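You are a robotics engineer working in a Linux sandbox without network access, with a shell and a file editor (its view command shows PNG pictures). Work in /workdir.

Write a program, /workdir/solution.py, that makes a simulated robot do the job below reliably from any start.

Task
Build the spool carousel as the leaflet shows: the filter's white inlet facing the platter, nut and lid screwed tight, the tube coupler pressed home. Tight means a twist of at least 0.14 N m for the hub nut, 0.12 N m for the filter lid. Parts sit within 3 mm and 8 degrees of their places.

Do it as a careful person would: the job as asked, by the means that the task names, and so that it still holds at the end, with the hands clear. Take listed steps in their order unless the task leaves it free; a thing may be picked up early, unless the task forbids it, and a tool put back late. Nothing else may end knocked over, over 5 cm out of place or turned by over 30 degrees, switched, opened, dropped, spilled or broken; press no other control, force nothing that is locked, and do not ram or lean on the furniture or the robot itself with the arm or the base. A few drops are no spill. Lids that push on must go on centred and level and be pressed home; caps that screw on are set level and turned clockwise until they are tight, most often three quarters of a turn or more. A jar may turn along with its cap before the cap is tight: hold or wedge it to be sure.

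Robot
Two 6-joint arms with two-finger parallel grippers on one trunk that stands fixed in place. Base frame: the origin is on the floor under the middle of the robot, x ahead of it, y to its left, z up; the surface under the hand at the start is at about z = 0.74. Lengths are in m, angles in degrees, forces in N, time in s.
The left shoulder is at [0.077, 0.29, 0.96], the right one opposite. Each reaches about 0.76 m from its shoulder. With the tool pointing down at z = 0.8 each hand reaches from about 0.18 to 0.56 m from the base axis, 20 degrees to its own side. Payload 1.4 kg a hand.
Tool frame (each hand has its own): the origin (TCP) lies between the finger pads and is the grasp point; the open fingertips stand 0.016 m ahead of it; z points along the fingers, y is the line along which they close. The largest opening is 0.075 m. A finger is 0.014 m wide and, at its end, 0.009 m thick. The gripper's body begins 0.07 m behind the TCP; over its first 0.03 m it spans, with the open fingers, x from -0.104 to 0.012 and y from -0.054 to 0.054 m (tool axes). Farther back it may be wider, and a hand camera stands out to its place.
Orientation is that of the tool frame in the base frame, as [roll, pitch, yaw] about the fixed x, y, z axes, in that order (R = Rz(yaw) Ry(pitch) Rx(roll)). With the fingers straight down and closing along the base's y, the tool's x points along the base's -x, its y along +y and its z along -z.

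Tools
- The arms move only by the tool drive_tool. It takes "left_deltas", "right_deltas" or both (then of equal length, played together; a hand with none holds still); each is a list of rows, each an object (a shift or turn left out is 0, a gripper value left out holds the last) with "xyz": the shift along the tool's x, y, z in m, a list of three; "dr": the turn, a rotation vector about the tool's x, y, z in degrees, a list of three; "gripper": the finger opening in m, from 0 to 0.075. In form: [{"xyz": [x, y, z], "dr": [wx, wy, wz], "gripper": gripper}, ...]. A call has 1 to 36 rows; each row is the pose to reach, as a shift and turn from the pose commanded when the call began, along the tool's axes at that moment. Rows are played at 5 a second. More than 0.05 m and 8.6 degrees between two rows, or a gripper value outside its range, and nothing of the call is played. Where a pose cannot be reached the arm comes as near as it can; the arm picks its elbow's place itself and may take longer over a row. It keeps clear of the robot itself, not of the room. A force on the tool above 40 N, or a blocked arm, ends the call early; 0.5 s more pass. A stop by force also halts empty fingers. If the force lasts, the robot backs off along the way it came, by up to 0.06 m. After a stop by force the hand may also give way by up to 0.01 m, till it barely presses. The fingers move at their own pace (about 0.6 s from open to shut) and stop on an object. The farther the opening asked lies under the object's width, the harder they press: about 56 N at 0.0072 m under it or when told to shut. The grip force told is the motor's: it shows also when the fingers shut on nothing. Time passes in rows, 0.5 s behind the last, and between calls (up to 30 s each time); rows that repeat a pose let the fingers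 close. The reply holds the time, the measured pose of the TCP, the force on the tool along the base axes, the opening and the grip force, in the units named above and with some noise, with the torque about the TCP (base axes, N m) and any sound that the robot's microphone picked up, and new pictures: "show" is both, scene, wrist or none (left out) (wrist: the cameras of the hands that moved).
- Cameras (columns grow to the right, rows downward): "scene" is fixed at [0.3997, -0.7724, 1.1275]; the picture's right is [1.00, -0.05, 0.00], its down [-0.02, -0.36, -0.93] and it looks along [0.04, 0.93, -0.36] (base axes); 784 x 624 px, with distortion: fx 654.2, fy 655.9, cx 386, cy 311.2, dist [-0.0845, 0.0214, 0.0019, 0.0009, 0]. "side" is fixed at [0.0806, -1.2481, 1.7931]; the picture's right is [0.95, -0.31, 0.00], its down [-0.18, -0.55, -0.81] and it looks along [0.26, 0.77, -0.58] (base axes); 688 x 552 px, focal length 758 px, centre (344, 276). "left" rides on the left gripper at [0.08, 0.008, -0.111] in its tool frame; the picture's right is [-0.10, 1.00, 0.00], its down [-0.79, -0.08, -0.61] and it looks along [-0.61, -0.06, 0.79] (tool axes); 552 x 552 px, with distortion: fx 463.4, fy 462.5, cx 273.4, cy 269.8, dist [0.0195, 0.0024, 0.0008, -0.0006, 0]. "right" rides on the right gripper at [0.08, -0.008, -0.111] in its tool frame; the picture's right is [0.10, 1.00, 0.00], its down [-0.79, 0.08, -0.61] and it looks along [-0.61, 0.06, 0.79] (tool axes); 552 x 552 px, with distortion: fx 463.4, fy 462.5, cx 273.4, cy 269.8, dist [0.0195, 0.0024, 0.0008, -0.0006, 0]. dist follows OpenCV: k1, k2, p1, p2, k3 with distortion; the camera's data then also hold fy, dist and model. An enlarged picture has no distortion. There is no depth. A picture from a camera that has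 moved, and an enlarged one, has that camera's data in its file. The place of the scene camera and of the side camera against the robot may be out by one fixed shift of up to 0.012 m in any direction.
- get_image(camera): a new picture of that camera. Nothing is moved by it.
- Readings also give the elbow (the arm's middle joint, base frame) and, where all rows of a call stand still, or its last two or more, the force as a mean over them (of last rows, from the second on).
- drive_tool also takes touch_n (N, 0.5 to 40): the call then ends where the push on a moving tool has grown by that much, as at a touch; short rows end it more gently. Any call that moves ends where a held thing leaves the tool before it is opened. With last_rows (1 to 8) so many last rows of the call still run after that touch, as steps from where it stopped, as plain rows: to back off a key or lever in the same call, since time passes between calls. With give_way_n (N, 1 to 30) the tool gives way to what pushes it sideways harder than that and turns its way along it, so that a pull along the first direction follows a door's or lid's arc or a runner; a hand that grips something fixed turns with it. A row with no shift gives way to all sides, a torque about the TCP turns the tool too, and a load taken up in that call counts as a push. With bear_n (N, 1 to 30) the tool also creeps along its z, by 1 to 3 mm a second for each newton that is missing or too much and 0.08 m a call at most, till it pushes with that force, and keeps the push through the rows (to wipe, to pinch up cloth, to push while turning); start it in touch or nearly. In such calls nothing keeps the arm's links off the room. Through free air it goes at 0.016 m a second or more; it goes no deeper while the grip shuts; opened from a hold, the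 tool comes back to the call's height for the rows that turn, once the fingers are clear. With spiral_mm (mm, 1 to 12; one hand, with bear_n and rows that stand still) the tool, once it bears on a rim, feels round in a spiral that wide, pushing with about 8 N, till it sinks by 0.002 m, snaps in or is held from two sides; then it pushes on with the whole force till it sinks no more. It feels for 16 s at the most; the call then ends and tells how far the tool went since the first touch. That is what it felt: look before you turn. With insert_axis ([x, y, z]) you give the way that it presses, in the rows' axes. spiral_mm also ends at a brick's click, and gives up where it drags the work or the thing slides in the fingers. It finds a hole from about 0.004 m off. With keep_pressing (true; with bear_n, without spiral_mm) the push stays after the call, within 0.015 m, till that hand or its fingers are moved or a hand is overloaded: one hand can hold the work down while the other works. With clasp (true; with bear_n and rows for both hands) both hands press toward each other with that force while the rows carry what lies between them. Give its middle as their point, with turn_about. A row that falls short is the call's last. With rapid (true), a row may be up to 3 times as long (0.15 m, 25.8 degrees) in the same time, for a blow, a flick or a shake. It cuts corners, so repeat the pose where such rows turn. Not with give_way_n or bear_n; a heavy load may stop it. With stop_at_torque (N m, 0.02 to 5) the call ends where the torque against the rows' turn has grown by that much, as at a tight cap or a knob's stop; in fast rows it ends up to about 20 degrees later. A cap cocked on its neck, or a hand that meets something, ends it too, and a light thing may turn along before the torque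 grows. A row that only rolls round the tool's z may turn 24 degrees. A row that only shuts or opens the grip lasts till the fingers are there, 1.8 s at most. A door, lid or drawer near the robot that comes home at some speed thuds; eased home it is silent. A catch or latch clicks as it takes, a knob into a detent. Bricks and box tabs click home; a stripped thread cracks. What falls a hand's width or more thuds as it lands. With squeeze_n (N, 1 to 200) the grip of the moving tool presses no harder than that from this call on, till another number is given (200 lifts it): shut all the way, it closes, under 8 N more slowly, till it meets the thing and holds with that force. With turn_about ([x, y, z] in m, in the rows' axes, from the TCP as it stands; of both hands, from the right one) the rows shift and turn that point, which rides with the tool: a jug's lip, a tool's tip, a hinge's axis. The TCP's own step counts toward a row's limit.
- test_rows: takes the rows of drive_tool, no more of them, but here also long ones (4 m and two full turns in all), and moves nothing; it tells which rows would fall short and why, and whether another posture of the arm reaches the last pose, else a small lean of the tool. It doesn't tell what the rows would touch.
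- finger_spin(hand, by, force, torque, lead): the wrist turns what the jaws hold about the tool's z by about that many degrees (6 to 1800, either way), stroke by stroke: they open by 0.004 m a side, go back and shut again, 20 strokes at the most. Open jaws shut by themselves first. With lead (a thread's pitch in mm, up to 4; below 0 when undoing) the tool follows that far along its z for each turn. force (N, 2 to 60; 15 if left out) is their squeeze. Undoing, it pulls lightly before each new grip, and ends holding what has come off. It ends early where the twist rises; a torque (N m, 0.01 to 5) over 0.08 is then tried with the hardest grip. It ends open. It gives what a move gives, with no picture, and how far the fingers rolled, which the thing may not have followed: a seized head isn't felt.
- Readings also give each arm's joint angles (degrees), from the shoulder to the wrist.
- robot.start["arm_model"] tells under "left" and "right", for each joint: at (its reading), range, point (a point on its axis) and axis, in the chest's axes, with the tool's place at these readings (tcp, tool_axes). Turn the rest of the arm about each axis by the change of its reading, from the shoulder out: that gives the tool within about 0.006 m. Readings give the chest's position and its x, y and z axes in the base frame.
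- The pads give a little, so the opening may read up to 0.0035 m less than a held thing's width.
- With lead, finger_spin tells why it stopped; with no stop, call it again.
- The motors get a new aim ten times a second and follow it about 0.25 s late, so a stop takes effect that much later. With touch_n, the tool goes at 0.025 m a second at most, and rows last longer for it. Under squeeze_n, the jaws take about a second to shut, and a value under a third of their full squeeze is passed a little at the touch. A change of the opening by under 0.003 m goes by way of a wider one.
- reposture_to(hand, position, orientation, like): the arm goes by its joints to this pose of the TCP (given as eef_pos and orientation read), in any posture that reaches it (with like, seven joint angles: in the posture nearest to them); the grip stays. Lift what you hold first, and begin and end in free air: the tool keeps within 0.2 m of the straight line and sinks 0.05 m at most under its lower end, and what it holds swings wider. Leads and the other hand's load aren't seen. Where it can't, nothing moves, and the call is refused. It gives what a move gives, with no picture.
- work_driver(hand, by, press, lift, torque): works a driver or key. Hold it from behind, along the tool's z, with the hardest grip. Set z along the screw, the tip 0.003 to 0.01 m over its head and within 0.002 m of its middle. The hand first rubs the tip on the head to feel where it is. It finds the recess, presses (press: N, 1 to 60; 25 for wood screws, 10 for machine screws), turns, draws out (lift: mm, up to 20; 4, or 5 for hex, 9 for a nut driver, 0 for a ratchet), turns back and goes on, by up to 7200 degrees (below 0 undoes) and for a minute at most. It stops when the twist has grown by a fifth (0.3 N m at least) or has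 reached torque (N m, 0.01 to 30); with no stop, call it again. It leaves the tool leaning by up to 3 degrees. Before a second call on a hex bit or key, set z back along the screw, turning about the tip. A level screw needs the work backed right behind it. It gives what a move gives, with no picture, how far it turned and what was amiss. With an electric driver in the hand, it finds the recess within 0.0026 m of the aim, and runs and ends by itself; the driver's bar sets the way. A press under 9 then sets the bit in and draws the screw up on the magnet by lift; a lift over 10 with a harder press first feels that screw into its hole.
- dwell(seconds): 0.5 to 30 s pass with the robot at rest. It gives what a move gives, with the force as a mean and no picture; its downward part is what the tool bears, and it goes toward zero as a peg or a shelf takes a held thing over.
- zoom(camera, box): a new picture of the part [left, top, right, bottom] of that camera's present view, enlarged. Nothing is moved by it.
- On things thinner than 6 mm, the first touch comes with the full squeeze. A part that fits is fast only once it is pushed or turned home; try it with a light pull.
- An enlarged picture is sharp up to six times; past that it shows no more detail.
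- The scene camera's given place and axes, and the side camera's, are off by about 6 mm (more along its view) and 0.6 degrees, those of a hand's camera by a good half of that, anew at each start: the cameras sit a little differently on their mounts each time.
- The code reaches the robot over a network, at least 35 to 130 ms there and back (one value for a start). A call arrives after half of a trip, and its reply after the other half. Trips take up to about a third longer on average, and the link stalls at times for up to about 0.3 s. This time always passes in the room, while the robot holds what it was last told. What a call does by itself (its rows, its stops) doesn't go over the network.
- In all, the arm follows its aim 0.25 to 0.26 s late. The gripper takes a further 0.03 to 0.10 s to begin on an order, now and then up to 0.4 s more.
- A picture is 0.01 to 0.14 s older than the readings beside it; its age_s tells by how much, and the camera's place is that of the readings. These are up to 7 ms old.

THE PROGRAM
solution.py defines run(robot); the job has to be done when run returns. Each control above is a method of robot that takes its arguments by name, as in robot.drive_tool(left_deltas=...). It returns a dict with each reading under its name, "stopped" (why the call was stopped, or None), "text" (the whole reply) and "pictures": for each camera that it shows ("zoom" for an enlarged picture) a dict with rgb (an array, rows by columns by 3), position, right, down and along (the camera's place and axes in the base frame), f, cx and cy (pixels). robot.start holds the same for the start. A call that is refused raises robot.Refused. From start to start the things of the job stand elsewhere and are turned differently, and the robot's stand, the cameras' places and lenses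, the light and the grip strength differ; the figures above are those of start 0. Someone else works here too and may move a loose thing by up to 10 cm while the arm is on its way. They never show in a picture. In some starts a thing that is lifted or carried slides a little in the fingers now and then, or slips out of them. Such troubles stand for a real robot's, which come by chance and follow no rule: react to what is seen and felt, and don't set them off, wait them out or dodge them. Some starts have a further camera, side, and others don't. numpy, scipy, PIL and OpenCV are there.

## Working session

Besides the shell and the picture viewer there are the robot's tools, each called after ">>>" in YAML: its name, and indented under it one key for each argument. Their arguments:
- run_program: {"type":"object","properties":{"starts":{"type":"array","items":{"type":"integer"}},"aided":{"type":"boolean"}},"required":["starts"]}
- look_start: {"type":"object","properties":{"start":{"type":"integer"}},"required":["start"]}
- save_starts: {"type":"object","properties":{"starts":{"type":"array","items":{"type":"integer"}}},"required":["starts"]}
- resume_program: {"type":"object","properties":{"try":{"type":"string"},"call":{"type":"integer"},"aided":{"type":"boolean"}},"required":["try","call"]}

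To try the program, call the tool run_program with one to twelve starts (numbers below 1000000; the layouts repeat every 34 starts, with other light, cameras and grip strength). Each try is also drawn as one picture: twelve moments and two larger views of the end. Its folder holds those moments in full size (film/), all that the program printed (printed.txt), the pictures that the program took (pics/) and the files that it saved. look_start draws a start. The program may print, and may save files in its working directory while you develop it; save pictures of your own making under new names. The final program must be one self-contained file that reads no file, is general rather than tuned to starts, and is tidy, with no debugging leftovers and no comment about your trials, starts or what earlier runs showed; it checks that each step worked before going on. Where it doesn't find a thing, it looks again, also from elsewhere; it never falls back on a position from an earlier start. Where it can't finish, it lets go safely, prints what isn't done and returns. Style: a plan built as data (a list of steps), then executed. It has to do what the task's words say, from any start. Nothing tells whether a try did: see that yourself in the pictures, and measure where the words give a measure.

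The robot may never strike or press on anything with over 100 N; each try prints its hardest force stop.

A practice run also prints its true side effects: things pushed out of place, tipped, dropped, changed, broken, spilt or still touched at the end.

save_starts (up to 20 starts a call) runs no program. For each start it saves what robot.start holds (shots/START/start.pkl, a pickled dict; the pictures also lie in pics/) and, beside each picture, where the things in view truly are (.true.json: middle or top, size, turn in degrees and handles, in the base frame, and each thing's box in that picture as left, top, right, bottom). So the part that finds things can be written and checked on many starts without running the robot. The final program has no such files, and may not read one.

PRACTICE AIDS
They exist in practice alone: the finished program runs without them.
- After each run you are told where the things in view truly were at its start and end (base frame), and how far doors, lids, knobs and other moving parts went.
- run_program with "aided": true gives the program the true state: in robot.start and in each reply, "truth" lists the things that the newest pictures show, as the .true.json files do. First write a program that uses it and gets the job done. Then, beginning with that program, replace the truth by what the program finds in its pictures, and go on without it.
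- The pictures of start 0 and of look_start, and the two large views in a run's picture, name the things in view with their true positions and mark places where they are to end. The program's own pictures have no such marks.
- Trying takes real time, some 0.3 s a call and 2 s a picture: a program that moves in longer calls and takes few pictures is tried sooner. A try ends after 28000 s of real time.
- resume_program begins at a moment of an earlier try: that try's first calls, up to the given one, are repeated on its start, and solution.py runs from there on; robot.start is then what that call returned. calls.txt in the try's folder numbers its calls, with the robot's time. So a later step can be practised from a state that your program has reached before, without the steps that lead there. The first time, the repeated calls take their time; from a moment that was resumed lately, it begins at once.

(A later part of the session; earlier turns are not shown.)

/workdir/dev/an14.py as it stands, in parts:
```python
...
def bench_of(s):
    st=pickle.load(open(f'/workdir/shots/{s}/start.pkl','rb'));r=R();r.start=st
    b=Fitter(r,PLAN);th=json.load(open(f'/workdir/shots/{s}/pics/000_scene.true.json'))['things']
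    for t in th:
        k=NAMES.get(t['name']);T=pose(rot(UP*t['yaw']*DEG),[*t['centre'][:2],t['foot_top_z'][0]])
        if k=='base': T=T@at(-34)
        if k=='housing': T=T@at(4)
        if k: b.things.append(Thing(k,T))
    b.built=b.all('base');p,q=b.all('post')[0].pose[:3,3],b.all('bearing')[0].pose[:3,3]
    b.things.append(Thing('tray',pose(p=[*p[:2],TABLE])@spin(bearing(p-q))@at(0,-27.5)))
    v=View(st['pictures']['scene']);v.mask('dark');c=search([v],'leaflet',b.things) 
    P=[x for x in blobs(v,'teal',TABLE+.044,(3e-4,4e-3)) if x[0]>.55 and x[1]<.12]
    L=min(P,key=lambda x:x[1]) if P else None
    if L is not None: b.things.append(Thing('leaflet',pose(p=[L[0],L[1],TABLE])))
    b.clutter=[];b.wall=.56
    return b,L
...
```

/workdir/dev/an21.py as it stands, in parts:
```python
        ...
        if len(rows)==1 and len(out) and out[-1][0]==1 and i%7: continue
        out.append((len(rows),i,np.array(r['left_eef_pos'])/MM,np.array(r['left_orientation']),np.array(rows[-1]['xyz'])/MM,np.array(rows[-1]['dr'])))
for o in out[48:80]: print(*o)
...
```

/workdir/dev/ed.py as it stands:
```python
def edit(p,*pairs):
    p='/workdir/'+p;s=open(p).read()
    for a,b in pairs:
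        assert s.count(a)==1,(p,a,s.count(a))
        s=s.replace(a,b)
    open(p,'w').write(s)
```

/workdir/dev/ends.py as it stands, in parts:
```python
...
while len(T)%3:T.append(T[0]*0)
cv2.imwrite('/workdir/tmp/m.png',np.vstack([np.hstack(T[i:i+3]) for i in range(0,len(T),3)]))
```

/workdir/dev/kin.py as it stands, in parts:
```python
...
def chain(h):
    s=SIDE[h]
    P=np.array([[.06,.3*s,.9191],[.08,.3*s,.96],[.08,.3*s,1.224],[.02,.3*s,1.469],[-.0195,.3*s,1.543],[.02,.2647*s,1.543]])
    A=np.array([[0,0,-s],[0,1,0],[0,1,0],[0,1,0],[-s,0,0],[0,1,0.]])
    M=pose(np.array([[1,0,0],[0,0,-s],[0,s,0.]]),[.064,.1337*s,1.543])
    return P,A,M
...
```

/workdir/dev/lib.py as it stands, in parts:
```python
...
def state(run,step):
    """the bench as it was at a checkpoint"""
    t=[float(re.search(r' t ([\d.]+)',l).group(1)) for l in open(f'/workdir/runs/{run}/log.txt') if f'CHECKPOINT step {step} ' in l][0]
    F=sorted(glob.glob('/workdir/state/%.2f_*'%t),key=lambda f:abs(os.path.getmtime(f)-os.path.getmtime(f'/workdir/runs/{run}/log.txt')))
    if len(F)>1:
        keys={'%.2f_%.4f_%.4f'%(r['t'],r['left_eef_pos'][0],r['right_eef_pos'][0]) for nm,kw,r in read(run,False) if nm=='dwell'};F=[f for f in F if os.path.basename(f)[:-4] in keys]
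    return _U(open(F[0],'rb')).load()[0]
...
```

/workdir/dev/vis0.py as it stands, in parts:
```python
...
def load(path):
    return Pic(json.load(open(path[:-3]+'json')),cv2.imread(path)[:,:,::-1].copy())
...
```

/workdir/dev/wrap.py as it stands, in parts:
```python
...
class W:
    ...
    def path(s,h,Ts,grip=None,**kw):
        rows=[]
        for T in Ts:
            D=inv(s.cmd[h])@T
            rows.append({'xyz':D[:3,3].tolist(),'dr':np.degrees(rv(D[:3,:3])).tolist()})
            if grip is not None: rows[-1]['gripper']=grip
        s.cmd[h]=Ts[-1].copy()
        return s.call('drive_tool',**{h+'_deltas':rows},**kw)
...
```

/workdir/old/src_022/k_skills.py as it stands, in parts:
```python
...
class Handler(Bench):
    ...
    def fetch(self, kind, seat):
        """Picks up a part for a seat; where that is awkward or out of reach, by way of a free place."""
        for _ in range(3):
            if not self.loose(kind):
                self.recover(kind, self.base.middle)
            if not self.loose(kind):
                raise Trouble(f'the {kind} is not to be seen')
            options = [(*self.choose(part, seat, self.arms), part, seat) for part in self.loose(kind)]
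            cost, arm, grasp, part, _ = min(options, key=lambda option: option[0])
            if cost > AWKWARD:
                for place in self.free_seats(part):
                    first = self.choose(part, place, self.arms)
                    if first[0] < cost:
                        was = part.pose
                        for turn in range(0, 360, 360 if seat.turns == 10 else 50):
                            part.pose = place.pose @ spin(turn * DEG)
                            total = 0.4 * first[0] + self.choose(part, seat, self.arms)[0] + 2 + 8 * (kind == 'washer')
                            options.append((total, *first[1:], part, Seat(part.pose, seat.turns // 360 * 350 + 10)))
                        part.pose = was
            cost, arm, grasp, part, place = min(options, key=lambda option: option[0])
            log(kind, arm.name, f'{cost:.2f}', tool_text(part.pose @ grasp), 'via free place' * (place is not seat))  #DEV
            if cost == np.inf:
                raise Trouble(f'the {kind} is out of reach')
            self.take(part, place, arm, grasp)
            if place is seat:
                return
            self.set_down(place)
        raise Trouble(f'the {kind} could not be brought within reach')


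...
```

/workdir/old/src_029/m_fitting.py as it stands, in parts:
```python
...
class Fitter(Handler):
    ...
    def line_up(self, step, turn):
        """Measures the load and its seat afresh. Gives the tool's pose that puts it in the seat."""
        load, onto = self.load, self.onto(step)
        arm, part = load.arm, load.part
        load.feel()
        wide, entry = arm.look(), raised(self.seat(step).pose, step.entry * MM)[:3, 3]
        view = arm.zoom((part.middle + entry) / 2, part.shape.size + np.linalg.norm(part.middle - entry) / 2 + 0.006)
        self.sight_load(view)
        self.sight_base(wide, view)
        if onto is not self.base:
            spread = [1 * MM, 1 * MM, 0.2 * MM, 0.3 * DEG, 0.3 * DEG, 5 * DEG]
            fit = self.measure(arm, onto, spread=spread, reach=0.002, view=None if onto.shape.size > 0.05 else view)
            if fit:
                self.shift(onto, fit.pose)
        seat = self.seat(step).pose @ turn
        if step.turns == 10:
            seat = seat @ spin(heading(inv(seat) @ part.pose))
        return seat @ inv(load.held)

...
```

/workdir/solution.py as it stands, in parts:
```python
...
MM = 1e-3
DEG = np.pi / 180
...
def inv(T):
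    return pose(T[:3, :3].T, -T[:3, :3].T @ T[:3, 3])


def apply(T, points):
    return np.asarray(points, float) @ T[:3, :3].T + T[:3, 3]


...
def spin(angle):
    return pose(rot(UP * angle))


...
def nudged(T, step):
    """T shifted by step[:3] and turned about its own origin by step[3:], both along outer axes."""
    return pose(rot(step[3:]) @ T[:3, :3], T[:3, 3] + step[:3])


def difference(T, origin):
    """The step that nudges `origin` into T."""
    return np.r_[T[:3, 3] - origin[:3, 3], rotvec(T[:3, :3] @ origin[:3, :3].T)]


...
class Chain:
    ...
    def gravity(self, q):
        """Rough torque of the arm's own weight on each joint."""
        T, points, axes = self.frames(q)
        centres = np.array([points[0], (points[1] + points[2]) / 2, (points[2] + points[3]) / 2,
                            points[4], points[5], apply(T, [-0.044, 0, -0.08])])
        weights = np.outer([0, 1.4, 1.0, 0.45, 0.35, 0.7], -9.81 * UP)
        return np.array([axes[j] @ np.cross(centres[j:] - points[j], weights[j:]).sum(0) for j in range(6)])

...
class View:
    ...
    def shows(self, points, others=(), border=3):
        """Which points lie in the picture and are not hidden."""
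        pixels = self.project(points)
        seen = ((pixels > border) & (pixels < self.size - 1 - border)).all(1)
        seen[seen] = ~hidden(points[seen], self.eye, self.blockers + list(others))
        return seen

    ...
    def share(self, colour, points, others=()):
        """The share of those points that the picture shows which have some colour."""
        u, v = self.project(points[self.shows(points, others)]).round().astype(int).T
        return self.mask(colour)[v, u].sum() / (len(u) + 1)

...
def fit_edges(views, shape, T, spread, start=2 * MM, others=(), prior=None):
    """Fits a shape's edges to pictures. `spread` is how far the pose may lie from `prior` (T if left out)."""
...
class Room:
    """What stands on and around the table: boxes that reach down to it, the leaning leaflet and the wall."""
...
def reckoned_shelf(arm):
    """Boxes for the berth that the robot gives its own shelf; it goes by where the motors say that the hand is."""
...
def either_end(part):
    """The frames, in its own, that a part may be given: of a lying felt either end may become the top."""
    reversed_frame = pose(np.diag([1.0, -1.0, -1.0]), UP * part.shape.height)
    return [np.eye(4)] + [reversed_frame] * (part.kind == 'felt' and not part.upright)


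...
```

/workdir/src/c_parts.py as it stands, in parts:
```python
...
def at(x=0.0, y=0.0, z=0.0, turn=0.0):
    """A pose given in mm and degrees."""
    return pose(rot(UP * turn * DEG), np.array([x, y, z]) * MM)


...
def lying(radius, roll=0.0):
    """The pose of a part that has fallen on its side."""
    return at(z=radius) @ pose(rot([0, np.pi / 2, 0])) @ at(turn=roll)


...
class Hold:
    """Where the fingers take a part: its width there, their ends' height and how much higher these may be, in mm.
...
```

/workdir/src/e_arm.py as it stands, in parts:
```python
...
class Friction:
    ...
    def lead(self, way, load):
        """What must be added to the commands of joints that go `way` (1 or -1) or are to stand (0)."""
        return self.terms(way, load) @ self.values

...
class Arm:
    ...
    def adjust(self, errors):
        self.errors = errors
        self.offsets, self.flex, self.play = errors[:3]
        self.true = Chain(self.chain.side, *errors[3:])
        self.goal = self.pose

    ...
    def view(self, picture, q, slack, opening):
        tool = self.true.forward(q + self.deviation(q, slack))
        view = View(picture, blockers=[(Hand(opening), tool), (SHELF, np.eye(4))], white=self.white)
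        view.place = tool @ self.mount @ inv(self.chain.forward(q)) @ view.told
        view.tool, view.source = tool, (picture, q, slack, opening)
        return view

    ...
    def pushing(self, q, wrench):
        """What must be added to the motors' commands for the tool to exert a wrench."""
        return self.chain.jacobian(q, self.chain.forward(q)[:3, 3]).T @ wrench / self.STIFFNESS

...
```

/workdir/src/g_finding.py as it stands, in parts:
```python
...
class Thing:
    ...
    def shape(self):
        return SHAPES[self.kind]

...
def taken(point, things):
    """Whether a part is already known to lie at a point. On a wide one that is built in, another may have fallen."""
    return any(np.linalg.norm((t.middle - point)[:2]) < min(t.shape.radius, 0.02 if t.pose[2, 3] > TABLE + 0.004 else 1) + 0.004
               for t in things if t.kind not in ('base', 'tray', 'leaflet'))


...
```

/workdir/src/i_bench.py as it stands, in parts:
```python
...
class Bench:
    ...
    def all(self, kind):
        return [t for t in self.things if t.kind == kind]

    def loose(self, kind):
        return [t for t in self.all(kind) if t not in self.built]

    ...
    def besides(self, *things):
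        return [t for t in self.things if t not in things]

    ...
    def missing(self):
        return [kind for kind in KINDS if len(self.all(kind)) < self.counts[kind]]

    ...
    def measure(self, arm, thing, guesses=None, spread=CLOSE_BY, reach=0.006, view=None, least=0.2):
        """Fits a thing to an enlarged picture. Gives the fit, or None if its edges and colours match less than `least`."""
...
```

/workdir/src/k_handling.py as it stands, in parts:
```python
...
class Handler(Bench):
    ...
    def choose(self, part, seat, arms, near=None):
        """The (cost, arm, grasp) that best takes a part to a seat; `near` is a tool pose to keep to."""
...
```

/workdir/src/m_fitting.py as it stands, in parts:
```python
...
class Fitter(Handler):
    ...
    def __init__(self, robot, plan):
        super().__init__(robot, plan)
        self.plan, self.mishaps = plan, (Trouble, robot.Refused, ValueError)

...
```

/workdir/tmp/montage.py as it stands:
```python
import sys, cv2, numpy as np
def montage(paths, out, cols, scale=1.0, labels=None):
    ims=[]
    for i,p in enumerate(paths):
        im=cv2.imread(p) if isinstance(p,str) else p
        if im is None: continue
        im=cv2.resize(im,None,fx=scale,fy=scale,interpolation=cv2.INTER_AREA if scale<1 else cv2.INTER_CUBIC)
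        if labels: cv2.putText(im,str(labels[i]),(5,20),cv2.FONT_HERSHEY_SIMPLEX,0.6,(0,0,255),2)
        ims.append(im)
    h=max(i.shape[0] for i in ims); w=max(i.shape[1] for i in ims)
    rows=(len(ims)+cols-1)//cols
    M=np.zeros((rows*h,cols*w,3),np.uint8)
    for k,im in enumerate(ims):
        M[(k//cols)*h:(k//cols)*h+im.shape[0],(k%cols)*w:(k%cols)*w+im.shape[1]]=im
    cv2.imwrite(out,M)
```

```bash
cd /workdir; grep -n '.\{131,\}' src/*.py | grep -v '#DEV' | cut -c1-200; grep -n "errors" dev/tail.py dev/t6.py; cat dev/t6.py
```

```text
src/c_parts.py:128:    'coupler': Kind('blue', Hold(12, 9.5, sides=tuple(range(30, 360, 60)), squeeze=40), (at(), lying(6)), Hold(4, 29, slack=6, squeeze=40)),
src/e_arm.py:45:        self.values = DEG * np.ravel([[0, 0, -0.1, 0.03, 0, 0], [0] * 6, [0.26, 0.3, 0.3, 0.36, 0.38, 0.33], [0, 0.05, 0.06, 0.1, 0.1, 0]])
src/e_arm.py:210:            rows.append(rest + self.friction.lead(way, self.chain.gravity(q)) + (0 if wrench is None else self.pushing(q, wrench)))
src/g_finding.py:74:    inner, outer = (cv2.warpPerspective(pick(spot.sign * view.image, 2), onto, size, flags=cv2.INTER_LINEAR | cv2.WARP_INVERSE_MAP,
src/g_finding.py:149:    T, edges = max(tried, key=lambda pair: pair[1] * (0.5 + colour_share(view, shape, pair[0], others)), default=(guesses[0], 0.0))
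src/g_finding.py:164:        if view.shows(np.r_[[point], point + 0.002 * circle], others).all() and view.share('steel', point + 0.006 * circle, others) > 0.75:
src/g_finding.py:225:            found.append((np.mean(sorted(scores.values())[-3:]) * (1 - 0.1 / len(scores)) * (1 if rest[2, 2] > 0.9 or kind == 'felt' else 0.7), T))
src/g_finding.py:265:    guesses = [shifted(was, [x, y, 0]) @ spin(turn * DEG) for x, y, turn in product(span, span, range(-20, 21, 5)) if np.hypot(x, y) < 0.125]
src/g_finding.py:268:    fits = [fit_edges([view], shape, T, [0.01, 0.01, MM, 0.3 * DEG, 0.3 * DEG, 8 * DEG], 5 * MM, others(T)) for T, _ in tried[:20]]
src/i_bench.py:50:        return Room(boxes + body + reckoned_shelf(arm) + self.clutter, next((t.pose for t in self.all('leaflet')), None), self.wall)
src/i_bench.py:160:                    fit = fit_base(view, [raised(base, z) @ spin(turn * DEG) for z in (0, 0.02, -0.02) for turn in (0, -6, 6, -12, 12)])
src/i_bench.py:181:                if doubts < 2 and score > 0.25 + 0.15 * doubts and kind in self.missing() and not taken(thing.middle, self.all(kind)):
src/i_bench.py:231:            if near and thing.kind not in ('leaflet', 'tray', 'post') and view.shows(apply(thing.pose, thing.shape.dots)).mean() > 0.7:
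src/k_handling.py:138:                held = inv(nudged(before, difference(arm.pose, before) * 0.7)) @ part.pose @ either_end(part)[int(grasp[2, 2] > 0)]
src/k_handling.py:160:        firm, loose = (freedom * np.square(spread) @ freedom.T for spread in ([0.8, 0.4, 0.6, 0.6, 1.5, 3], [2.5, 0.4, 4, 1, 6, 4]))
src/k_handling.py:167:                shifts = [axes[:3, :3] @ [ahead * MM, 0, -sink * MM] for ahead, sink in product(range(-6, 7, 3), range(-6, 13, 2))]
src/k_handling.py:260:        """The (cost, arm, grasp, part, place) of each way to begin: directly, or by setting the part or a tall neighbour elsewhere."""
src/k_handling.py:261:        tall = [t for t in self.besides(part, *self.built) if t.kind == 'post' and min(apart(t.pose, T) for T in (part.pose, seat.pose)) < 0.16]
src/k_handling.py:281:            best = min(((*self.choose(part, seat, self.arms), part, seat) for part in self.loose(kind)), key=lambda option: option[0])
src/m_fitting.py:92:        fit = self.measure(self.working, part, spread=[1 * MM, 1 * MM, 0.2 * MM, 0.3 * DEG, 0.3 * DEG, 5 * DEG], reach=0.002, view=view)
SIDE=True
_run=run
def run(robot):
    r=_R[0]=Rec(robot);r.scene=robot.start['pictures']['scene'];t0=time.time()
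    try: _run(r)
    except Exception: log('CRASH',traceback.format_exc());print('CRASH',traceback.format_exc()[-300:])
    log('END real %.0f'%(time.time()-t0))
```

```bash
cd /workdir; cat > dev/e61.py <<'E'
from ed import edit
edit('src/c_parts.py',("(at(), lying(6)), Hold(4, 29, slack=6, squeeze=40)),","(at(), lying(6)),\n                    Hold(4, 29, slack=6, squeeze=40)),"))
edit('src/e_arm.py',
("[0] * 6, [0.26, 0.3, 0.3, 0.36, 0.38, 0.33], [0, 0.05, 0.06, 0.1, 0.1, 0]])","[0] * 6,\n                                      [0.26, 0.3, 0.3, 0.36, 0.38, 0.33], [0, 0.05, 0.06, 0.1, 0.1, 0]])"),
("            rows.append(rest + self.friction.lead(way, self.chain.gravity(q)) + (0 if wrench is None else self.pushing(q, wrench)))",
 "            push = 0 if wrench is None else self.pushing(q, wrench)\n            rows.append(rest + self.friction.lead(way, self.chain.gravity(q)) + push)"),
("        self.errors = errors\n","        self.errors = errors  #DEV\n"))
edit('src/g_finding.py',
("""    inner, outer = (cv2.warpPerspective(pick(spot.sign * view.image, 2), onto, size, flags=cv2.INTER_LINEAR | cv2.WARP_INVERSE_MAP,
                                        borderValue=border) for pick, border in ((np.min, -999), (np.max, 0)))
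""","""    inner, outer = (cv2.warpPerspective(pick(spot.sign * view.image, 2), onto, size,
                                        flags=cv2.INTER_LINEAR | cv2.WARP_INVERSE_MAP, borderValue=border)
                    for pick, border in ((np.min, -999), (np.max, 0)))
"""),
("others)), default=(guesses[0], 0.0))","others)),\n                   default=(guesses[0], 0.0))"),
("""        if view.shows(np.r_[[point], point + 0.002 * circle], others).all() and view.share('steel', point + 0.006 * circle, others) > 0.75:
""","""        in_sight = view.shows(np.r_[[point], point + 0.002 * circle], others).all()
        if in_sight and view.share('steel', point + 0.006 * circle, others) > 0.75:
"""),
("""            found.append((np.mean(sorted(scores.values())[-3:]) * (1 - 0.1 / len(scores)) * (1 if rest[2, 2] > 0.9 or kind == 'felt' else 0.7), T))
""","""            odds = 1 if rest[2, 2] > 0.9 or kind == 'felt' else 0.7
            found.append((np.mean(sorted(scores.values())[-3:]) * (1 - 0.1 / len(scores)) * odds, T))
"""),
("spin(turn * DEG) for x, y, turn in product(span, span, range(-20, 21, 5)) if np.hypot(x, y) < 0.125]","spin(turn * DEG)\n               for x, y, turn in product(span, span, range(-20, 21, 5)) if np.hypot(x, y) < 0.125]"),
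("""    fits = [fit_edges([view], shape, T, [0.01, 0.01, MM, 0.3 * DEG, 0.3 * DEG, 8 * DEG], 5 * MM, others(T)) for T, _ in tried[:20]]
""","""    spread = [0.01, 0.01, MM, 0.3 * DEG, 0.3 * DEG, 8 * DEG]
    fits = [fit_edges([view], shape, T, spread, 5 * MM, others(T)) for T, _ in tried[:20]]
"""))
edit('src/i_bench.py',
("""        return Room(boxes + body + reckoned_shelf(arm) + self.clutter, next((t.pose for t in self.all('leaflet')), None), self.wall)
""","""        leaflet = next((t.pose for t in self.all('leaflet')), None)
        return Room(boxes + body + reckoned_shelf(arm) + self.clutter, leaflet, self.wall)
"""),
("spin(turn * DEG) for z in (0, 0.02, -0.02) for turn in (0, -6, 6, -12, 12)])","spin(turn * DEG)\n                                          for z in (0, 0.02, -0.02) for turn in (0, -6, 6, -12, 12)])"),
("""                if doubts < 2 and score > 0.25 + 0.15 * doubts and kind in self.missing() and not taken(thing.middle, self.all(kind)):
""","""                credible = doubts < 2 and score > 0.25 + 0.15 * doubts
                if credible and kind in self.missing() and not taken(thing.middle, self.all(kind)):
"""),
("""            if near and thing.kind not in ('leaflet', 'tray', 'post') and view.shows(apply(thing.pose, thing.shape.dots)).mean() > 0.7:
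""","""            compact = thing.kind not in ('leaflet', 'tray', 'post')
            if near and compact and view.shows(apply(thing.pose, thing.shape.dots)).mean() > 0.7:
"""))
edit('src/k_handling.py',
("""                held = inv(nudged(before, difference(arm.pose, before) * 0.7)) @ part.pose @ either_end(part)[int(grasp[2, 2] > 0)]
""","""                tool = nudged(before, difference(arm.pose, before) * 0.7)
                held = inv(tool) @ part.pose @ either_end(part)[int(grasp[2, 2] > 0)]
"""),
("@ freedom.T for spread in (","@ freedom.T\n                       for spread in ("),
("-sink * MM] for ahead, sink in product(range(-6, 7, 3)","-sink * MM]\n                          for ahead, sink in product(range(-6, 7, 3)"),
("each way to begin: directly, or by setting the part or a tall neighbour elsewhere.","each way to begin: directly, or by moving the part or a tall neighbour."),
("self.besides(part, *self.built) if t.kind == 'post' and min(","self.besides(part, *self.built)\n                if t.kind == 'post' and min("),
("""            best = min(((*self.choose(part, seat, self.arms), part, seat) for part in self.loose(kind)), key=lambda option: option[0])
""","""            options = [(*self.choose(part, seat, self.arms), part, seat) for part in self.loose(kind)]
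            best = min(options, key=lambda option: option[0])
"""))
edit('src/m_fitting.py',
("""        fit = self.measure(self.working, part, spread=[1 * MM, 1 * MM, 0.2 * MM, 0.3 * DEG, 0.3 * DEG, 5 * DEG], reach=0.002, view=view)
""","""        spread = [1 * MM, 1 * MM, 0.2 * MM, 0.3 * DEG, 0.3 * DEG, 5 * DEG]
        fit = self.measure(self.working, part, spread=spread, reach=0.002, view=view)
"""),
("(Trouble, robot.Refused, ValueError)","(Trouble, robot.Refused, ValueError, LookupError, cv2.error)"))
E
PYTHONPATH=dev python3 dev/e61.py; cp -r src old/src_036; python3 dev/build.py final; python3 dev/lint.py; cp solution.py old/final_036.py; python3 -c "import solution"
```

```text
unused def run
unused local edges eye
undefined set()
unused attrs set()
2687 lines 134299 bytes; >120: 60  >130: 0  >140: 0 130
[]
```

>>> run_program:
  starts: [62,63,64,65,67,35,34,202]

```text
start 62: the program ran to its end; ended at 273 s after 58 calls; force stops 0; side effects: none; picture: runs/036_start62/film.png
truly, at the start (base frame, m): carousel base middle [0.37, -0.009, 0.773], turned -87.0 degrees; ball cage middle [0.367, 0.197, 0.749], turned -94.0 degrees; steel ball middle [0.278, 0.147, 0.749], turned -44.0 degrees; steel ball middle [0.527, -0.043, 0.755], turned -161.0 degrees; steel ball middle [0.616, 0.182, 0.749], turned 71.0 degrees; steel ball middle [0.537, -0.131, 0.749], turned 30.0 degrees; steel ball middle [0.449, 0.128, 0.749], turned -173.0 degrees; steel ball middle [0.28, -0.237, 0.749], turned 114.0 degrees; spool platter middle [0.528, 0.306, 0.753], turned 144.0 degrees; ball bearing middle [0.566, 0.155, 0.759], turned -90.0 degrees; hub adapter middle [0.531, -0.268, 0.751], turned 145.0 degrees; brass washer middle [0.566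, 0.1, 0.757], turned -90.0 degrees; filter post middle [0.566, 0.04, 0.786], turned -90.0 degrees; filter housing middle [0.402, -0.185, 0.759], turned 8.0 degrees; felt wiper middle [0.255, -0.041, 0.749], turned -148.0 degrees; hub nut middle [0.489, -0.192, 0.746], turned -146.0 degrees
truly, at the end (base frame, m): carousel base middle [0.37, -0.009, 0.773], turned -87.0 degrees; ball cage middle [0.367, 0.197, 0.749], turned -94.0 degrees; steel ball middle [0.278, 0.147, 0.749], turned -44.0 degrees; steel ball middle [0.527, -0.043, 0.755], turned -161.0 degrees; steel ball middle [0.616, 0.182, 0.749], turned 71.0 degrees; steel ball middle [0.537, -0.131, 0.749], turned 30.0 degrees; steel ball middle [0.449, 0.128, 0.749], turned -173.0 degrees; steel ball middle [0.28, -0.237, 0.749], turned 114.0 degrees; spool platter middle [0.528, 0.306, 0.753], turned 144.0 degrees; ball bearing middle [0.566, 0.155, 0.759], turned -90.0 degrees; hub adapter middle [0.531, -0.268, 0.751], turned 145.0 degrees; brass washer middle [0.566, 0.1, 0.757], turned -90.0 degrees; filter post middle [0.566, 0.04, 0.786], turned -90.0 degrees; filter housing middle [0.402, -0.185, 0.759], turned 8.0 degrees; felt wiper middle [0.255, -0.041, 0.749], turned -148.0 degrees; hub nut middle [0.489, -0.192, 0.746], turned -146.0 degrees
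Stopped: the left arm could not be calibrated.
Not fitted: cage, ball, ball, ball, ball, ball, ball, platter, adapter, bearing, washer, nut, post, housing, felt, lid, coupler.

start 63: the program ran to its end; ended at 1341 s after 678 calls; force stops 0; side effects: none; picture: runs/036_start63/film.png
truly, at the start (base frame, m): carousel base middle [0.373, 0.154, 0.773], turned -77.0 degrees; ball cage middle [0.34, 0.371, 0.749], turned 33.0 degrees; steel ball middle [0.394, -0.045, 0.749], turned -44.0 degrees; steel ball middle [0.484, 0.354, 0.749], turned -82.0 degrees; steel ball middle [0.345, -0.006, 0.749], turned -57.0 degrees; steel ball middle [0.596, -0.137, 0.749], turned 99.0 degrees; steel ball middle [0.287, -0.051, 0.749], turned -61.0 degrees; steel ball middle [0.456, -0.197, 0.749], turned 102.0 degrees; spool platter middle [0.506, 0.466, 0.753], turned 3.0 degrees; ball bearing middle [0.591, 0.264, 0.759], turned -94.0 degrees; hub adapter middle [0.536, -0.059, 0.751], turned -71.0 degrees; brass washer middle [0.587, 0.209, 0.757], turned -94.0 degrees; filter post middle [0.582, 0.15, 0.786], turned -94.0 degrees; filter housing middle [0.62, -0.064, 0.759], turned -2.0 degrees; felt wiper middle [0.47, -0.11, 0.749], turned 79.0 degrees; hub nut middle [0.469, -0.027, 0.746], turned 54.0 degrees
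truly, at the end (base frame, m): carousel base middle [0.373, 0.154, 0.773], turned -77.0 degrees; ball cage middle [0.365, 0.187, 0.755], turned 2.0 degrees; steel ball middle [0.322, 0.186, 0.755], turned -128.0 degrees; steel ball middle [0.407, 0.188, 0.755], turned -25.0 degrees; steel ball middle [0.387, 0.152, 0.755], turned 162.0 degrees; steel ball middle [0.384, 0.225, 0.755], turned 8.0 degrees; steel ball middle [0.345, 0.149, 0.755], turned 51.0 degrees; spool platter middle [0.366, 0.187, 0.778], turned -39.0 degrees; ball bearing middle [0.366, 0.187, 0.787], turned -105.0 degrees; hub adapter middle [0.365, 0.187, 0.78], turned -40.0 degrees; brass washer middle [0.365, 0.187, 0.792], turned 150.0 degrees; filter post middle [0.392, 0.07, 0.786], turned -168.0 degrees; filter housing middle [0.391, 0.074, 0.831], turned -79.0 degrees; felt wiper middle [0.392, 0.07, 0.839], turned -88.0 degrees; hub nut middle [0.365, 0.187, 0.8], turned 5.0 degrees; filter lid middle [0.392, 0.07, 0.851], turned 60.0 degrees
The carousel is built.

start 64: the program ran to its end; ended at 1500 s after 748 calls; force stops 0; side effects: none; picture: runs/036_start64/film.png
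truly, at the start (base frame, m): carousel base middle [0.365, 0.131, 0.773], turned -90.0 degrees; ball cage middle [0.361, 0.415, 0.749], turned 98.0 degrees; steel ball middle [0.423, -0.024, 0.749], turned -107.0 degrees; steel ball middle [0.301, 0.275, 0.749], turned -5.0 degrees; steel ball middle [0.49, -0.077, 0.749], turned 105.0 degrees; steel ball middle [0.622, -0.134, 0.749], turned 180.0 degrees; steel ball middle [0.371, -0.01, 0.749], turned -81.0 degrees; steel ball middle [0.639, 0.071, 0.749], turned -106.0 degrees; spool platter middle [0.543, 0.432, 0.753], turned -44.0 degrees; ball bearing middle [0.566, 0.255, 0.759], turned -90.0 degrees; hub adapter middle [0.414, -0.145, 0.751], turned 66.0 degrees; brass washer middle [0.566, 0.2, 0.757], turned -90.0 degrees; filter post middle [0.566, 0.14, 0.786], turned -90.0 degrees; filter housing middle [0.552, -0.164, 0.759], turned -18.0 degrees; felt wiper middle [0.346, -0.066, 0.749], turned 162.0 degrees; hub nut middle [0.258, 0.147, 0.746], turned 101.0 degrees
truly, at the end (base frame, m): carousel base middle [0.365, 0.131, 0.773], turned -90.0 degrees; ball cage middle [0.364, 0.165, 0.755], turned 61.0 degrees; steel ball middle [0.343, 0.201, 0.755], turned -1.0 degrees; steel ball middle [0.407, 0.165, 0.755], turned -15.0 degrees; steel ball middle [0.322, 0.165, 0.755], turned 2.0 degrees; steel ball middle [0.385, 0.129, 0.755], turned -87.0 degrees; steel ball middle [0.386, 0.202, 0.755], turned -38.0 degrees; steel ball middle [0.345, 0.128, 0.755], turned -154.0 degrees; spool platter middle [0.365, 0.165, 0.778], turned -175.0 degrees; ball bearing middle [0.365, 0.165, 0.787], turned 143.0 degrees; hub adapter middle [0.365, 0.165, 0.78], turned 97.0 degrees; brass washer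 middle [0.365, 0.165, 0.792], turned 127.0 degrees; filter post middle [0.365, 0.045, 0.786], turned -90.0 degrees; filter housing middle [0.365, 0.049, 0.831], turned -90.0 degrees; felt wiper middle [0.365, 0.046, 0.839], turned 176.0 degrees; hub nut middle [0.365, 0.165, 0.8], turned -145.0 degrees
The carousel is built.

start 65: the program ran to its end; ended at 1747 s after 817 calls; force stops 0; side effects: none; picture: runs/036_start65/film.png
truly, at the start (base frame, m): carousel base middle [0.302, 0.019, 0.773], turned -92.0 degrees; ball cage middle [0.273, 0.304, 0.749], turned 85.0 degrees; steel ball middle [0.278, -0.117, 0.749], turned -81.0 degrees; steel ball middle [0.393, 0.227, 0.749], turned 119.0 degrees; steel ball middle [0.237, 0.161, 0.749], turned -179.0 degrees; steel ball middle [0.438, -0.206, 0.749], turned 77.0 degrees; steel ball middle [0.454, 0.094, 0.755], turned 50.0 degrees; steel ball middle [0.406, -0.136, 0.749], turned 168.0 degrees; spool platter middle [0.511, 0.309, 0.753], turned -150.0 degrees; ball bearing middle [0.52, 0.138, 0.759], turned -86.0 degrees; hub adapter middle [0.432, -0.266, 0.751], turned -171.0 degrees; brass washer middle [0.524, 0.083, 0.757], turned -86.0 degrees; filter post middle [0.528, 0.023, 0.786], turned -86.0 degrees; filter housing middle [0.261, -0.221, 0.759], turned -97.0 degrees; felt wiper middle [0.319, -0.16, 0.749], turned 30.0 degrees; hub nut middle [0.241, -0.291, 0.746], turned -103.0 degrees
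truly, at the end (base frame, m): carousel base middle [0.302, 0.019, 0.773], turned -92.0 degrees; ball cage middle [0.304, 0.053, 0.755], turned 39.0 degrees; steel ball middle [0.272, 0.026, 0.755], turned -106.0 degrees; steel ball middle [0.343, 0.038, 0.755], turned 66.0 degrees; steel ball middle [0.337, 0.08, 0.755], turned 138.0 degrees; steel ball middle [0.265, 0.068, 0.755], turned 148.0 degrees; steel ball middle [0.31, 0.012, 0.755], turned 1.0 degrees; steel ball middle [0.298, 0.094, 0.755], turned -132.0 degrees; spool platter middle [0.304, 0.054, 0.778], turned -94.0 degrees; ball bearing middle [0.304, 0.053, 0.787], turned 164.0 degrees; hub adapter middle [0.303, 0.053, 0.78], turned -126.0 degrees; brass washer middle [0.304, 0.053, 0.792], turned 157.0 degrees; filter post middle [0.299, -0.067, 0.786], turned 178.0 degrees; filter housing middle [0.299, -0.063, 0.831], turned -92.0 degrees; felt wiper middle [0.299, -0.067, 0.839], turned 41.0 degrees; hub nut middle [0.303, 0.053, 0.8], turned -78.0 degrees
The carousel is built.

start 67: the program ran to its end; ended at 1 s after 1 calls; force stops 0; side effects: none; picture: runs/036_start67/film.png
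truly, at the start (base frame, m): carousel base middle [0.389, 0.129, 0.773], turned -88.0 degrees; ball cage middle [0.363, 0.374, 0.749], turned 100.0 degrees; steel ball middle [0.492, 0.061, 0.749], turned 79.0 degrees; steel ball middle [0.509, -0.012, 0.749], turned 3.0 degrees; steel ball middle [0.37, -0.073, 0.749], turned 142.0 degrees; steel ball middle [0.317, -0.141, 0.749], turned -107.0 degrees; steel ball middle [0.539, 0.268, 0.755], turned 82.0 degrees; steel ball middle [0.258, 0.193, 0.749], turned 111.0 degrees; spool platter middle [0.524, 0.422, 0.753], turned 176.0 degrees; ball bearing middle [0.591, 0.269, 0.759], turned -90.0 degrees; hub adapter middle [0.572, -0.171, 0.751], turned -24.0 degrees; brass washer middle [0.592, 0.214, 0.757], turned -90.0 degrees; filter post middle [0.592, 0.154, 0.786], turned -90.0 degrees; filter housing middle [0.294, -0.018, 0.759], turned 18.0 degrees; felt wiper middle [0.402, -0.013, 0.749], turned 89.0 degrees; hub nut middle [0.418, -0.071, 0.746], turned -22.0 degrees
truly, at the end (base frame, m): carousel base middle [0.389, 0.129, 0.773], turned -88.0 degrees; ball cage middle [0.363, 0.374, 0.749], turned 100.0 degrees; steel ball middle [0.492, 0.061, 0.749], turned 79.0 degrees; steel ball middle [0.509, -0.012, 0.749], turned 3.0 degrees; steel ball middle [0.37, -0.073, 0.749], turned 142.0 degrees; steel ball middle [0.317, -0.141, 0.749], turned -107.0 degrees; steel ball middle [0.539, 0.268, 0.755], turned 82.0 degrees; steel ball middle [0.258, 0.193, 0.749], turned 111.0 degrees; spool platter middle [0.524, 0.422, 0.753], turned 176.0 degrees; ball bearing middle [0.591, 0.269, 0.759], turned -90.0 degrees; hub adapter middle [0.572, -0.171, 0.751], turned -24.0 degrees; brass washer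 middle [0.592, 0.214, 0.757], turned -90.0 degrees; filter post middle [0.592, 0.154, 0.786], turned -90.0 degrees; filter housing middle [0.294, -0.018, 0.759], turned 18.0 degrees; felt wiper middle [0.402, -0.013, 0.749], turned 89.0 degrees; hub nut middle [0.418, -0.071, 0.746], turned -22.0 degrees
Stopped: no clear way for the left arm.
Not fitted: cage, ball, ball, ball, ball, ball, ball, platter, adapter, bearing, washer, nut, post, housing, felt, lid, coupler.

start 35: the program ran to its end; ended at 280 s after 58 calls; force stops 0; side effects: none; picture: runs/036_start35/film.png
truly, at the start (base frame, m): carousel base middle [0.365, 0.031, 0.773], turned -90.0 degrees; ball cage middle [0.318, 0.277, 0.749], turned -93.0 degrees; steel ball middle [0.44, 0.388, 0.749], turned 142.0 degrees; steel ball middle [0.306, 0.181, 0.749], turned 73.0 degrees; steel ball middle [0.469, -0.22, 0.749], turned -113.0 degrees; steel ball middle [0.578, -0.182, 0.749], turned -98.0 degrees; steel ball middle [0.606, 0.067, 0.749], turned 75.0 degrees; steel ball middle [0.608, 0.018, 0.749], turned 165.0 degrees; spool platter middle [0.678, 0.261, 0.753], turned -11.0 degrees; ball bearing middle [0.557, 0.2, 0.759], turned -90.0 degrees; hub adapter middle [0.381, -0.236, 0.751], turned -44.0 degrees; brass washer middle [0.557, 0.145, 0.757], turned -90.0 degrees; filter post middle [0.557, 0.085, 0.786], turned -90.0 degrees; filter housing middle [0.368, -0.313, 0.759], turned -59.0 degrees; felt wiper middle [0.255, 0.03, 0.749], turned 117.0 degrees; hub nut middle [0.243, -0.192, 0.746], turned 163.0 degrees
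truly, at the end (base frame, m): carousel base middle [0.365, 0.031, 0.773], turned -90.0 degrees; ball cage middle [0.318, 0.277, 0.749], turned -93.0 degrees; steel ball middle [0.44, 0.388, 0.749], turned 142.0 degrees; steel ball middle [0.306, 0.181, 0.749], turned 73.0 degrees; steel ball middle [0.469, -0.22, 0.749], turned -113.0 degrees; steel ball middle [0.578, -0.182, 0.749], turned -98.0 degrees; steel ball middle [0.606, 0.067, 0.749], turned 75.0 degrees; steel ball middle [0.608, 0.018, 0.749], turned 165.0 degrees; spool platter middle [0.678, 0.261, 0.753], turned -11.0 degrees; ball bearing middle [0.557, 0.2, 0.759], turned -90.0 degrees; hub adapter middle [0.381, -0.236, 0.751], turned -44.0 degrees; brass washer middle [0.557, 0.145, 0.757], turned -90.0 degrees; filter post middle [0.557, 0.085, 0.786], turned -90.0 degrees; filter housing middle [0.368, -0.313, 0.759], turned -59.0 degrees; felt wiper middle [0.255, 0.03, 0.749], turned 117.0 degrees; hub nut middle [0.243, -0.192, 0.746], turned 163.0 degrees
Stopped: the left arm could not be calibrated.
Not fitted: cage, ball, ball, ball, ball, ball, ball, platter, adapter, bearing, washer, nut, post, housing, felt, lid, coupler.

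start 34: the program ran to its end; ended at 1921 s after 1108 calls; force stops 0; side effects: none; picture: runs/036_start34/film.png
truly, at the start (base frame, m): carousel base middle [0.362, 0.027, 0.773], turned -102.0 degrees; ball cage middle [0.361, 0.257, 0.749], turned 53.0 degrees; steel ball middle [0.437, -0.074, 0.749], turned 51.0 degrees; steel ball middle [0.62, 0.096, 0.749], turned 14.0 degrees; steel ball middle [0.427, -0.2, 0.749], turned 163.0 degrees; steel ball middle [0.508, -0.128, 0.749], turned 3.0 degrees; steel ball middle [0.46, -0.238, 0.749], turned 173.0 degrees; steel ball middle [0.452, -0.148, 0.749], turned 20.0 degrees; spool platter middle [0.613, 0.307, 0.753], turned 22.0 degrees; ball bearing middle [0.566, 0.155, 0.759], turned -90.0 degrees; hub adapter middle [0.357, -0.157, 0.751], turned -115.0 degrees; brass washer middle [0.566, 0.1, 0.757], turned -90.0 degrees; filter post middle [0.566, 0.04, 0.786], turned -90.0 degrees; filter housing middle [0.262, -0.157, 0.759], turned -51.0 degrees; felt wiper middle [0.607, -0.2, 0.749], turned -146.0 degrees; hub nut middle [0.344, -0.291, 0.746], turned -155.0 degrees
truly, at the end (base frame, m): carousel base middle [0.362, 0.027, 0.773], turned -102.0 degrees; ball cage middle [0.37, 0.06, 0.755], turned -81.0 degrees; steel ball middle [0.377, 0.019, 0.755], turned -87.0 degrees; steel ball middle [0.338, 0.034, 0.755], turned 165.0 degrees; steel ball middle [0.409, 0.045, 0.755], turned 155.0 degrees; steel ball middle [0.33, 0.076, 0.755], turned 144.0 degrees; steel ball middle [0.403, 0.086, 0.755], turned -72.0 degrees; steel ball middle [0.364, 0.102, 0.755], turned -81.0 degrees; spool platter middle [0.37, 0.06, 0.778], turned 47.0 degrees; ball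 bearing middle [0.369, 0.06, 0.787], turned -50.0 degrees; hub adapter middle [0.37, 0.06, 0.78], turned -18.0 degrees; brass washer middle [0.369, 0.06, 0.792], turned -54.0 degrees; filter post middle [0.344, -0.057, 0.786], turned -102.0 degrees; filter housing middle [0.345, -0.053, 0.831], turned -100.0 degrees; felt wiper middle [0.344, -0.057, 0.839], turned -74.0 degrees; hub nut middle [0.37, 0.06, 0.8], turned 80.0 degrees
The carousel is built.

start 202: the program ran to its end; ended at 1337 s after 682 calls; force stops 0; side effects: none; picture: runs/036_start202/film.png
truly, at the start (base frame, m): carousel base middle [0.309, 0.117, 0.773], turned -176.0 degrees; ball cage middle [0.28, 0.31, 0.749], turned 85.0 degrees; steel ball middle [0.372, -0.091, 0.749], turned -170.0 degrees; steel ball middle [0.395, -0.028, 0.749], turned 61.0 degrees; steel ball middle [0.454, -0.09, 0.749], turned -135.0 degrees; steel ball middle [0.399, -0.206, 0.749], turned 129.0 degrees; steel ball middle [0.568, 0.088, 0.749], turned -7.0 degrees; steel ball middle [0.516, -0.216, 0.749], turned 103.0 degrees; spool platter middle [0.443, 0.399, 0.753], turned 132.0 degrees; ball bearing middle [0.516, 0.205, 0.759], turned -90.0 degrees; hub adapter middle [0.261, -0.075, 0.751], turned 148.0 degrees; brass washer middle [0.516, 0.15, 0.757], turned -90.0 degrees; filter post middle [0.516, 0.09, 0.786], turned -90.0 degrees; filter housing middle [0.287, -0.172, 0.759], turned -141.0 degrees; felt wiper middle [0.445, -0.032, 0.755], turned -43.0 degrees; hub nut middle [0.349, -0.173, 0.746], turned 35.0 degrees
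truly, at the end (base frame, m): carousel base middle [0.309, 0.117, 0.773], turned -176.0 degrees; ball cage middle [0.343, 0.119, 0.755], turned 29.0 degrees; steel ball middle [0.38, 0.138, 0.755], turned -134.0 degrees; steel ball middle [0.378, 0.096, 0.755], turned 2.0 degrees; steel ball middle [0.344, 0.162, 0.755], turned -87.0 degrees; steel ball middle [0.307, 0.141, 0.755], turned -106.0 degrees; steel ball middle [0.341, 0.078, 0.755], turned -51.0 degrees; steel ball middle [0.306, 0.1, 0.755], turned -150.0 degrees; spool platter middle [0.343, 0.119, 0.778], turned 54.0 degrees; ball bearing middle [0.343, 0.119, 0.787], turned 172.0 degrees; hub adapter middle [0.342, 0.119, 0.78], turned 156.0 degrees; brass washer middle [0.343, 0.12, 0.792], turned 162.0 degrees; filter post middle [0.224, 0.111, 0.786], turned -176.0 degrees; filter housing middle [0.228, 0.112, 0.831], turned -178.0 degrees; felt wiper middle [0.224, 0.111, 0.839], turned -166.0 degrees; hub nut middle [0.343, 0.119, 0.8], turned 122.0 degrees
The carousel is built.
```

```bash
cd /workdir; ls runs/036_start62 runs/036_start67; ls runs/036_start62/pics | wc -l; ls runs/036_start62/pics | head -8; cat runs/036_start67/calls.txt; cut -c1-150 runs/036_start62/calls.txt; cat runs/036_start62/pics/$(ls runs/036_start62/pics | grep json | sed -n 5p)
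```

```text
runs/036_start62:
calls.txt
film
film.png
pics
printed.txt
solution.py

runs/036_start67:
calls.txt
film
film.png
pics
printed.txt
solution.py
104
000_left.json
000_left.png
000_right.json
000_right.png
000_scene.json
000_scene.png
000_side.json
000_side.png
1 1.4 s reposture_to
1 0.9 s reposture_to
2 3.5 s drive_tool
3 4.3 s reposture_to
4 7.1 s drive_tool
5 7.9 s reposture_to
6 10.4 s drive_tool
7 12.6 s drive_tool
8 15.3 s drive_tool
9 17.5 s drive_tool
10 20.0 s drive_tool
11 22.1 s drive_tool
12 24.9 s drive_tool
13 27.2 s drive_tool
14 30.7 s drive_tool
15 31.6 s reposture_to
16 34.1 s drive_tool
17 36.3 s drive_tool
18 39.1 s drive_tool
19 41.2 s drive_tool
20 43.7 s drive_tool
21 45.9 s drive_tool
22 48.6 s drive_tool
23 51.0 s drive_tool
24 63.4 s drive_tool
25 67.0 s drive_tool
26 69.5 s drive_tool
27 72.0 s drive_tool
28 76.2 s drive_tool
29 79.0 s drive_tool
30 83.1 s drive_tool
31 86.8 s drive_tool
32 91.2 s drive_tool
33 92.1 s reposture_to
34 95.8 s drive_tool
35 104.0 s drive_tool
36 110.3 s drive_tool
37 117.5 s drive_tool
38 125.6 s drive_tool
39 134.7 s drive_tool
40 141.7 s drive_tool
41 148.8 s drive_tool
42 155.8 s drive_tool
43 164.8 s drive_tool
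44 171.7 s drive_tool
45 175.7 s drive_tool
46 184.8 s drive_tool
47 193.5 s drive_tool
48 200.5 s drive_tool
49 206.6 s drive_tool
50 216.5 s drive_tool
51 226.4 s drive_tool
52 234.2 s drive_tool
53 239.4 s drive_tool
54 246.5 s drive_tool
55 254.5 s drive_tool
56 261.9 s drive_tool
57 264.5 s drive_tool
58 272.4 s drive_tool
{"position": [0.1802, 0.1579, 1.0824], "right": [-0.168, 0.9851, -0.0362], "down": [0.9346, 0.1708, 0.312], "along": [0.3135, 0.0186, -0.9494], "f": 463.4, "cx": 273.4, "cy": 269.8, "fy": 462.5, "dist": [0.0195, 0.0024, 0.0008, -0.0006, 0], "model": "radial", "age_s": 0.031}
```

>>> save_starts:
  starts: [62,35,67]

```text
shots/62: start.pkl, pics/000_scene.true.json, pics/000_right.true.json, pics/000_left.true.json, pics/000_side.true.json
shots/35: start.pkl, pics/000_scene.true.json, pics/000_right.true.json, pics/000_left.true.json, pics/000_side.true.json
shots/67: start.pkl, pics/000_scene.true.json, pics/000_right.true.json, pics/000_left.true.json, pics/000_side.true.json
```

```bash
cd /workdir; cat > dev/an63.py <<'E'
from lib import *
for s in (62,35,67):
    d=pickle.load(open(f'/workdir/shots/{s}/start.pkl','rb'));print(s,d['left_eef_pos'],d['left_orientation'],d['right_eef_pos'],d['right_orientation'])
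P=np.array([[*d['left_eef_pos'],*d['right_eef_pos']] for f in glob.glob('/workdir/shots/*/start.pkl') for d in [pickle.load(open(f,'rb'))]]);print(len(P),P.min(0),P.max(0));print(np.sort(P[:,2]),np.sort(P[:,5]))
for s in (62,35):
    F=sorted(glob.glob(f'/workdir/runs/036_start{s}/pics/*_left.png'));print([os.path.basename(f)[:3] for f in F])
F=sorted(glob.glob(f'/workdir/runs/036_start62/pics/*_left.png'))[1:25]
T=[cv2.putText(cv2.resize(cv2.imread(f),(260,260)),os.path.basename(f)[:3],(5,20),0,.7,(0,0,255),2) for f in F]
cv2.imwrite('/workdir/tmp/m.png',np.vstack([np.hstack(T[i:i+6]) for i in range(0,24,6)]))
E
cd dev; python3 an63.py
```

```text
62 [0.3025, 0.1415, 0.9985] [-179.5, 0.1, 180.0] [0.3093, -0.1236, 0.9872] [179.5, 0.1, -179.8]
35 [0.3431, 0.1986, 0.9625] [179.7, 0.5, 180.0] [0.3506, -0.1803, 0.9627] [179.5, 0.2, -179.9]
67 [0.2274, 0.4988, 1.0259] [179.2, 0.0, -179.7] [0.289, -0.4177, 0.9595] [-179.9, -0.4, 179.8]
37 [ 0.23  0.07  0.96  0.26 -0.44  0.96] [ 0.37  0.5   1.03  0.35 -0.04  1.02]
[0.96 0.96 0.96 0.96 0.96 0.96 0.96 0.96 0.96 0.96 0.96 0.96 0.96 0.96 0.96 0.96 0.96 0.96 0.96 0.99 0.99 0.99 1.   1.   1.   1.   1.   1.01 1.01 1.01 1.01 1.02 1.02 1.02 1.03 1.03 1.03] [0.96 0.96 0.96 0.96 0.96 0.96 0.96 0.96 0.96 0.96 0.96 0.96 0.96 0.96 0.96 0.96 0.96 0.96 0.96 0.96 0.96 0.96 0.96 0.96 0.96 0.98 0.99 0.99 0.99 0.99 1.   1.   1.   1.01 1.02 1.02 1.02]
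['000', '007', '008', '010', '011', '012', '014', '015', '016', '046', '047', '049', '051', '053', '055', '057', '058', '060', '061', '063', '064', '066', '067', '069', '070', '072', '073', '075', '076', '078', '079', '081', '082']
['000', '007', '008', '010', '011', '012', '014', '015', '016', '047', '048', '050', '052', '053', '055', '057', '059', '060', '062', '063', '065', '066', '068', '070', '071', '072', '074', '075', '077', '078', '080', '081', '083']
```

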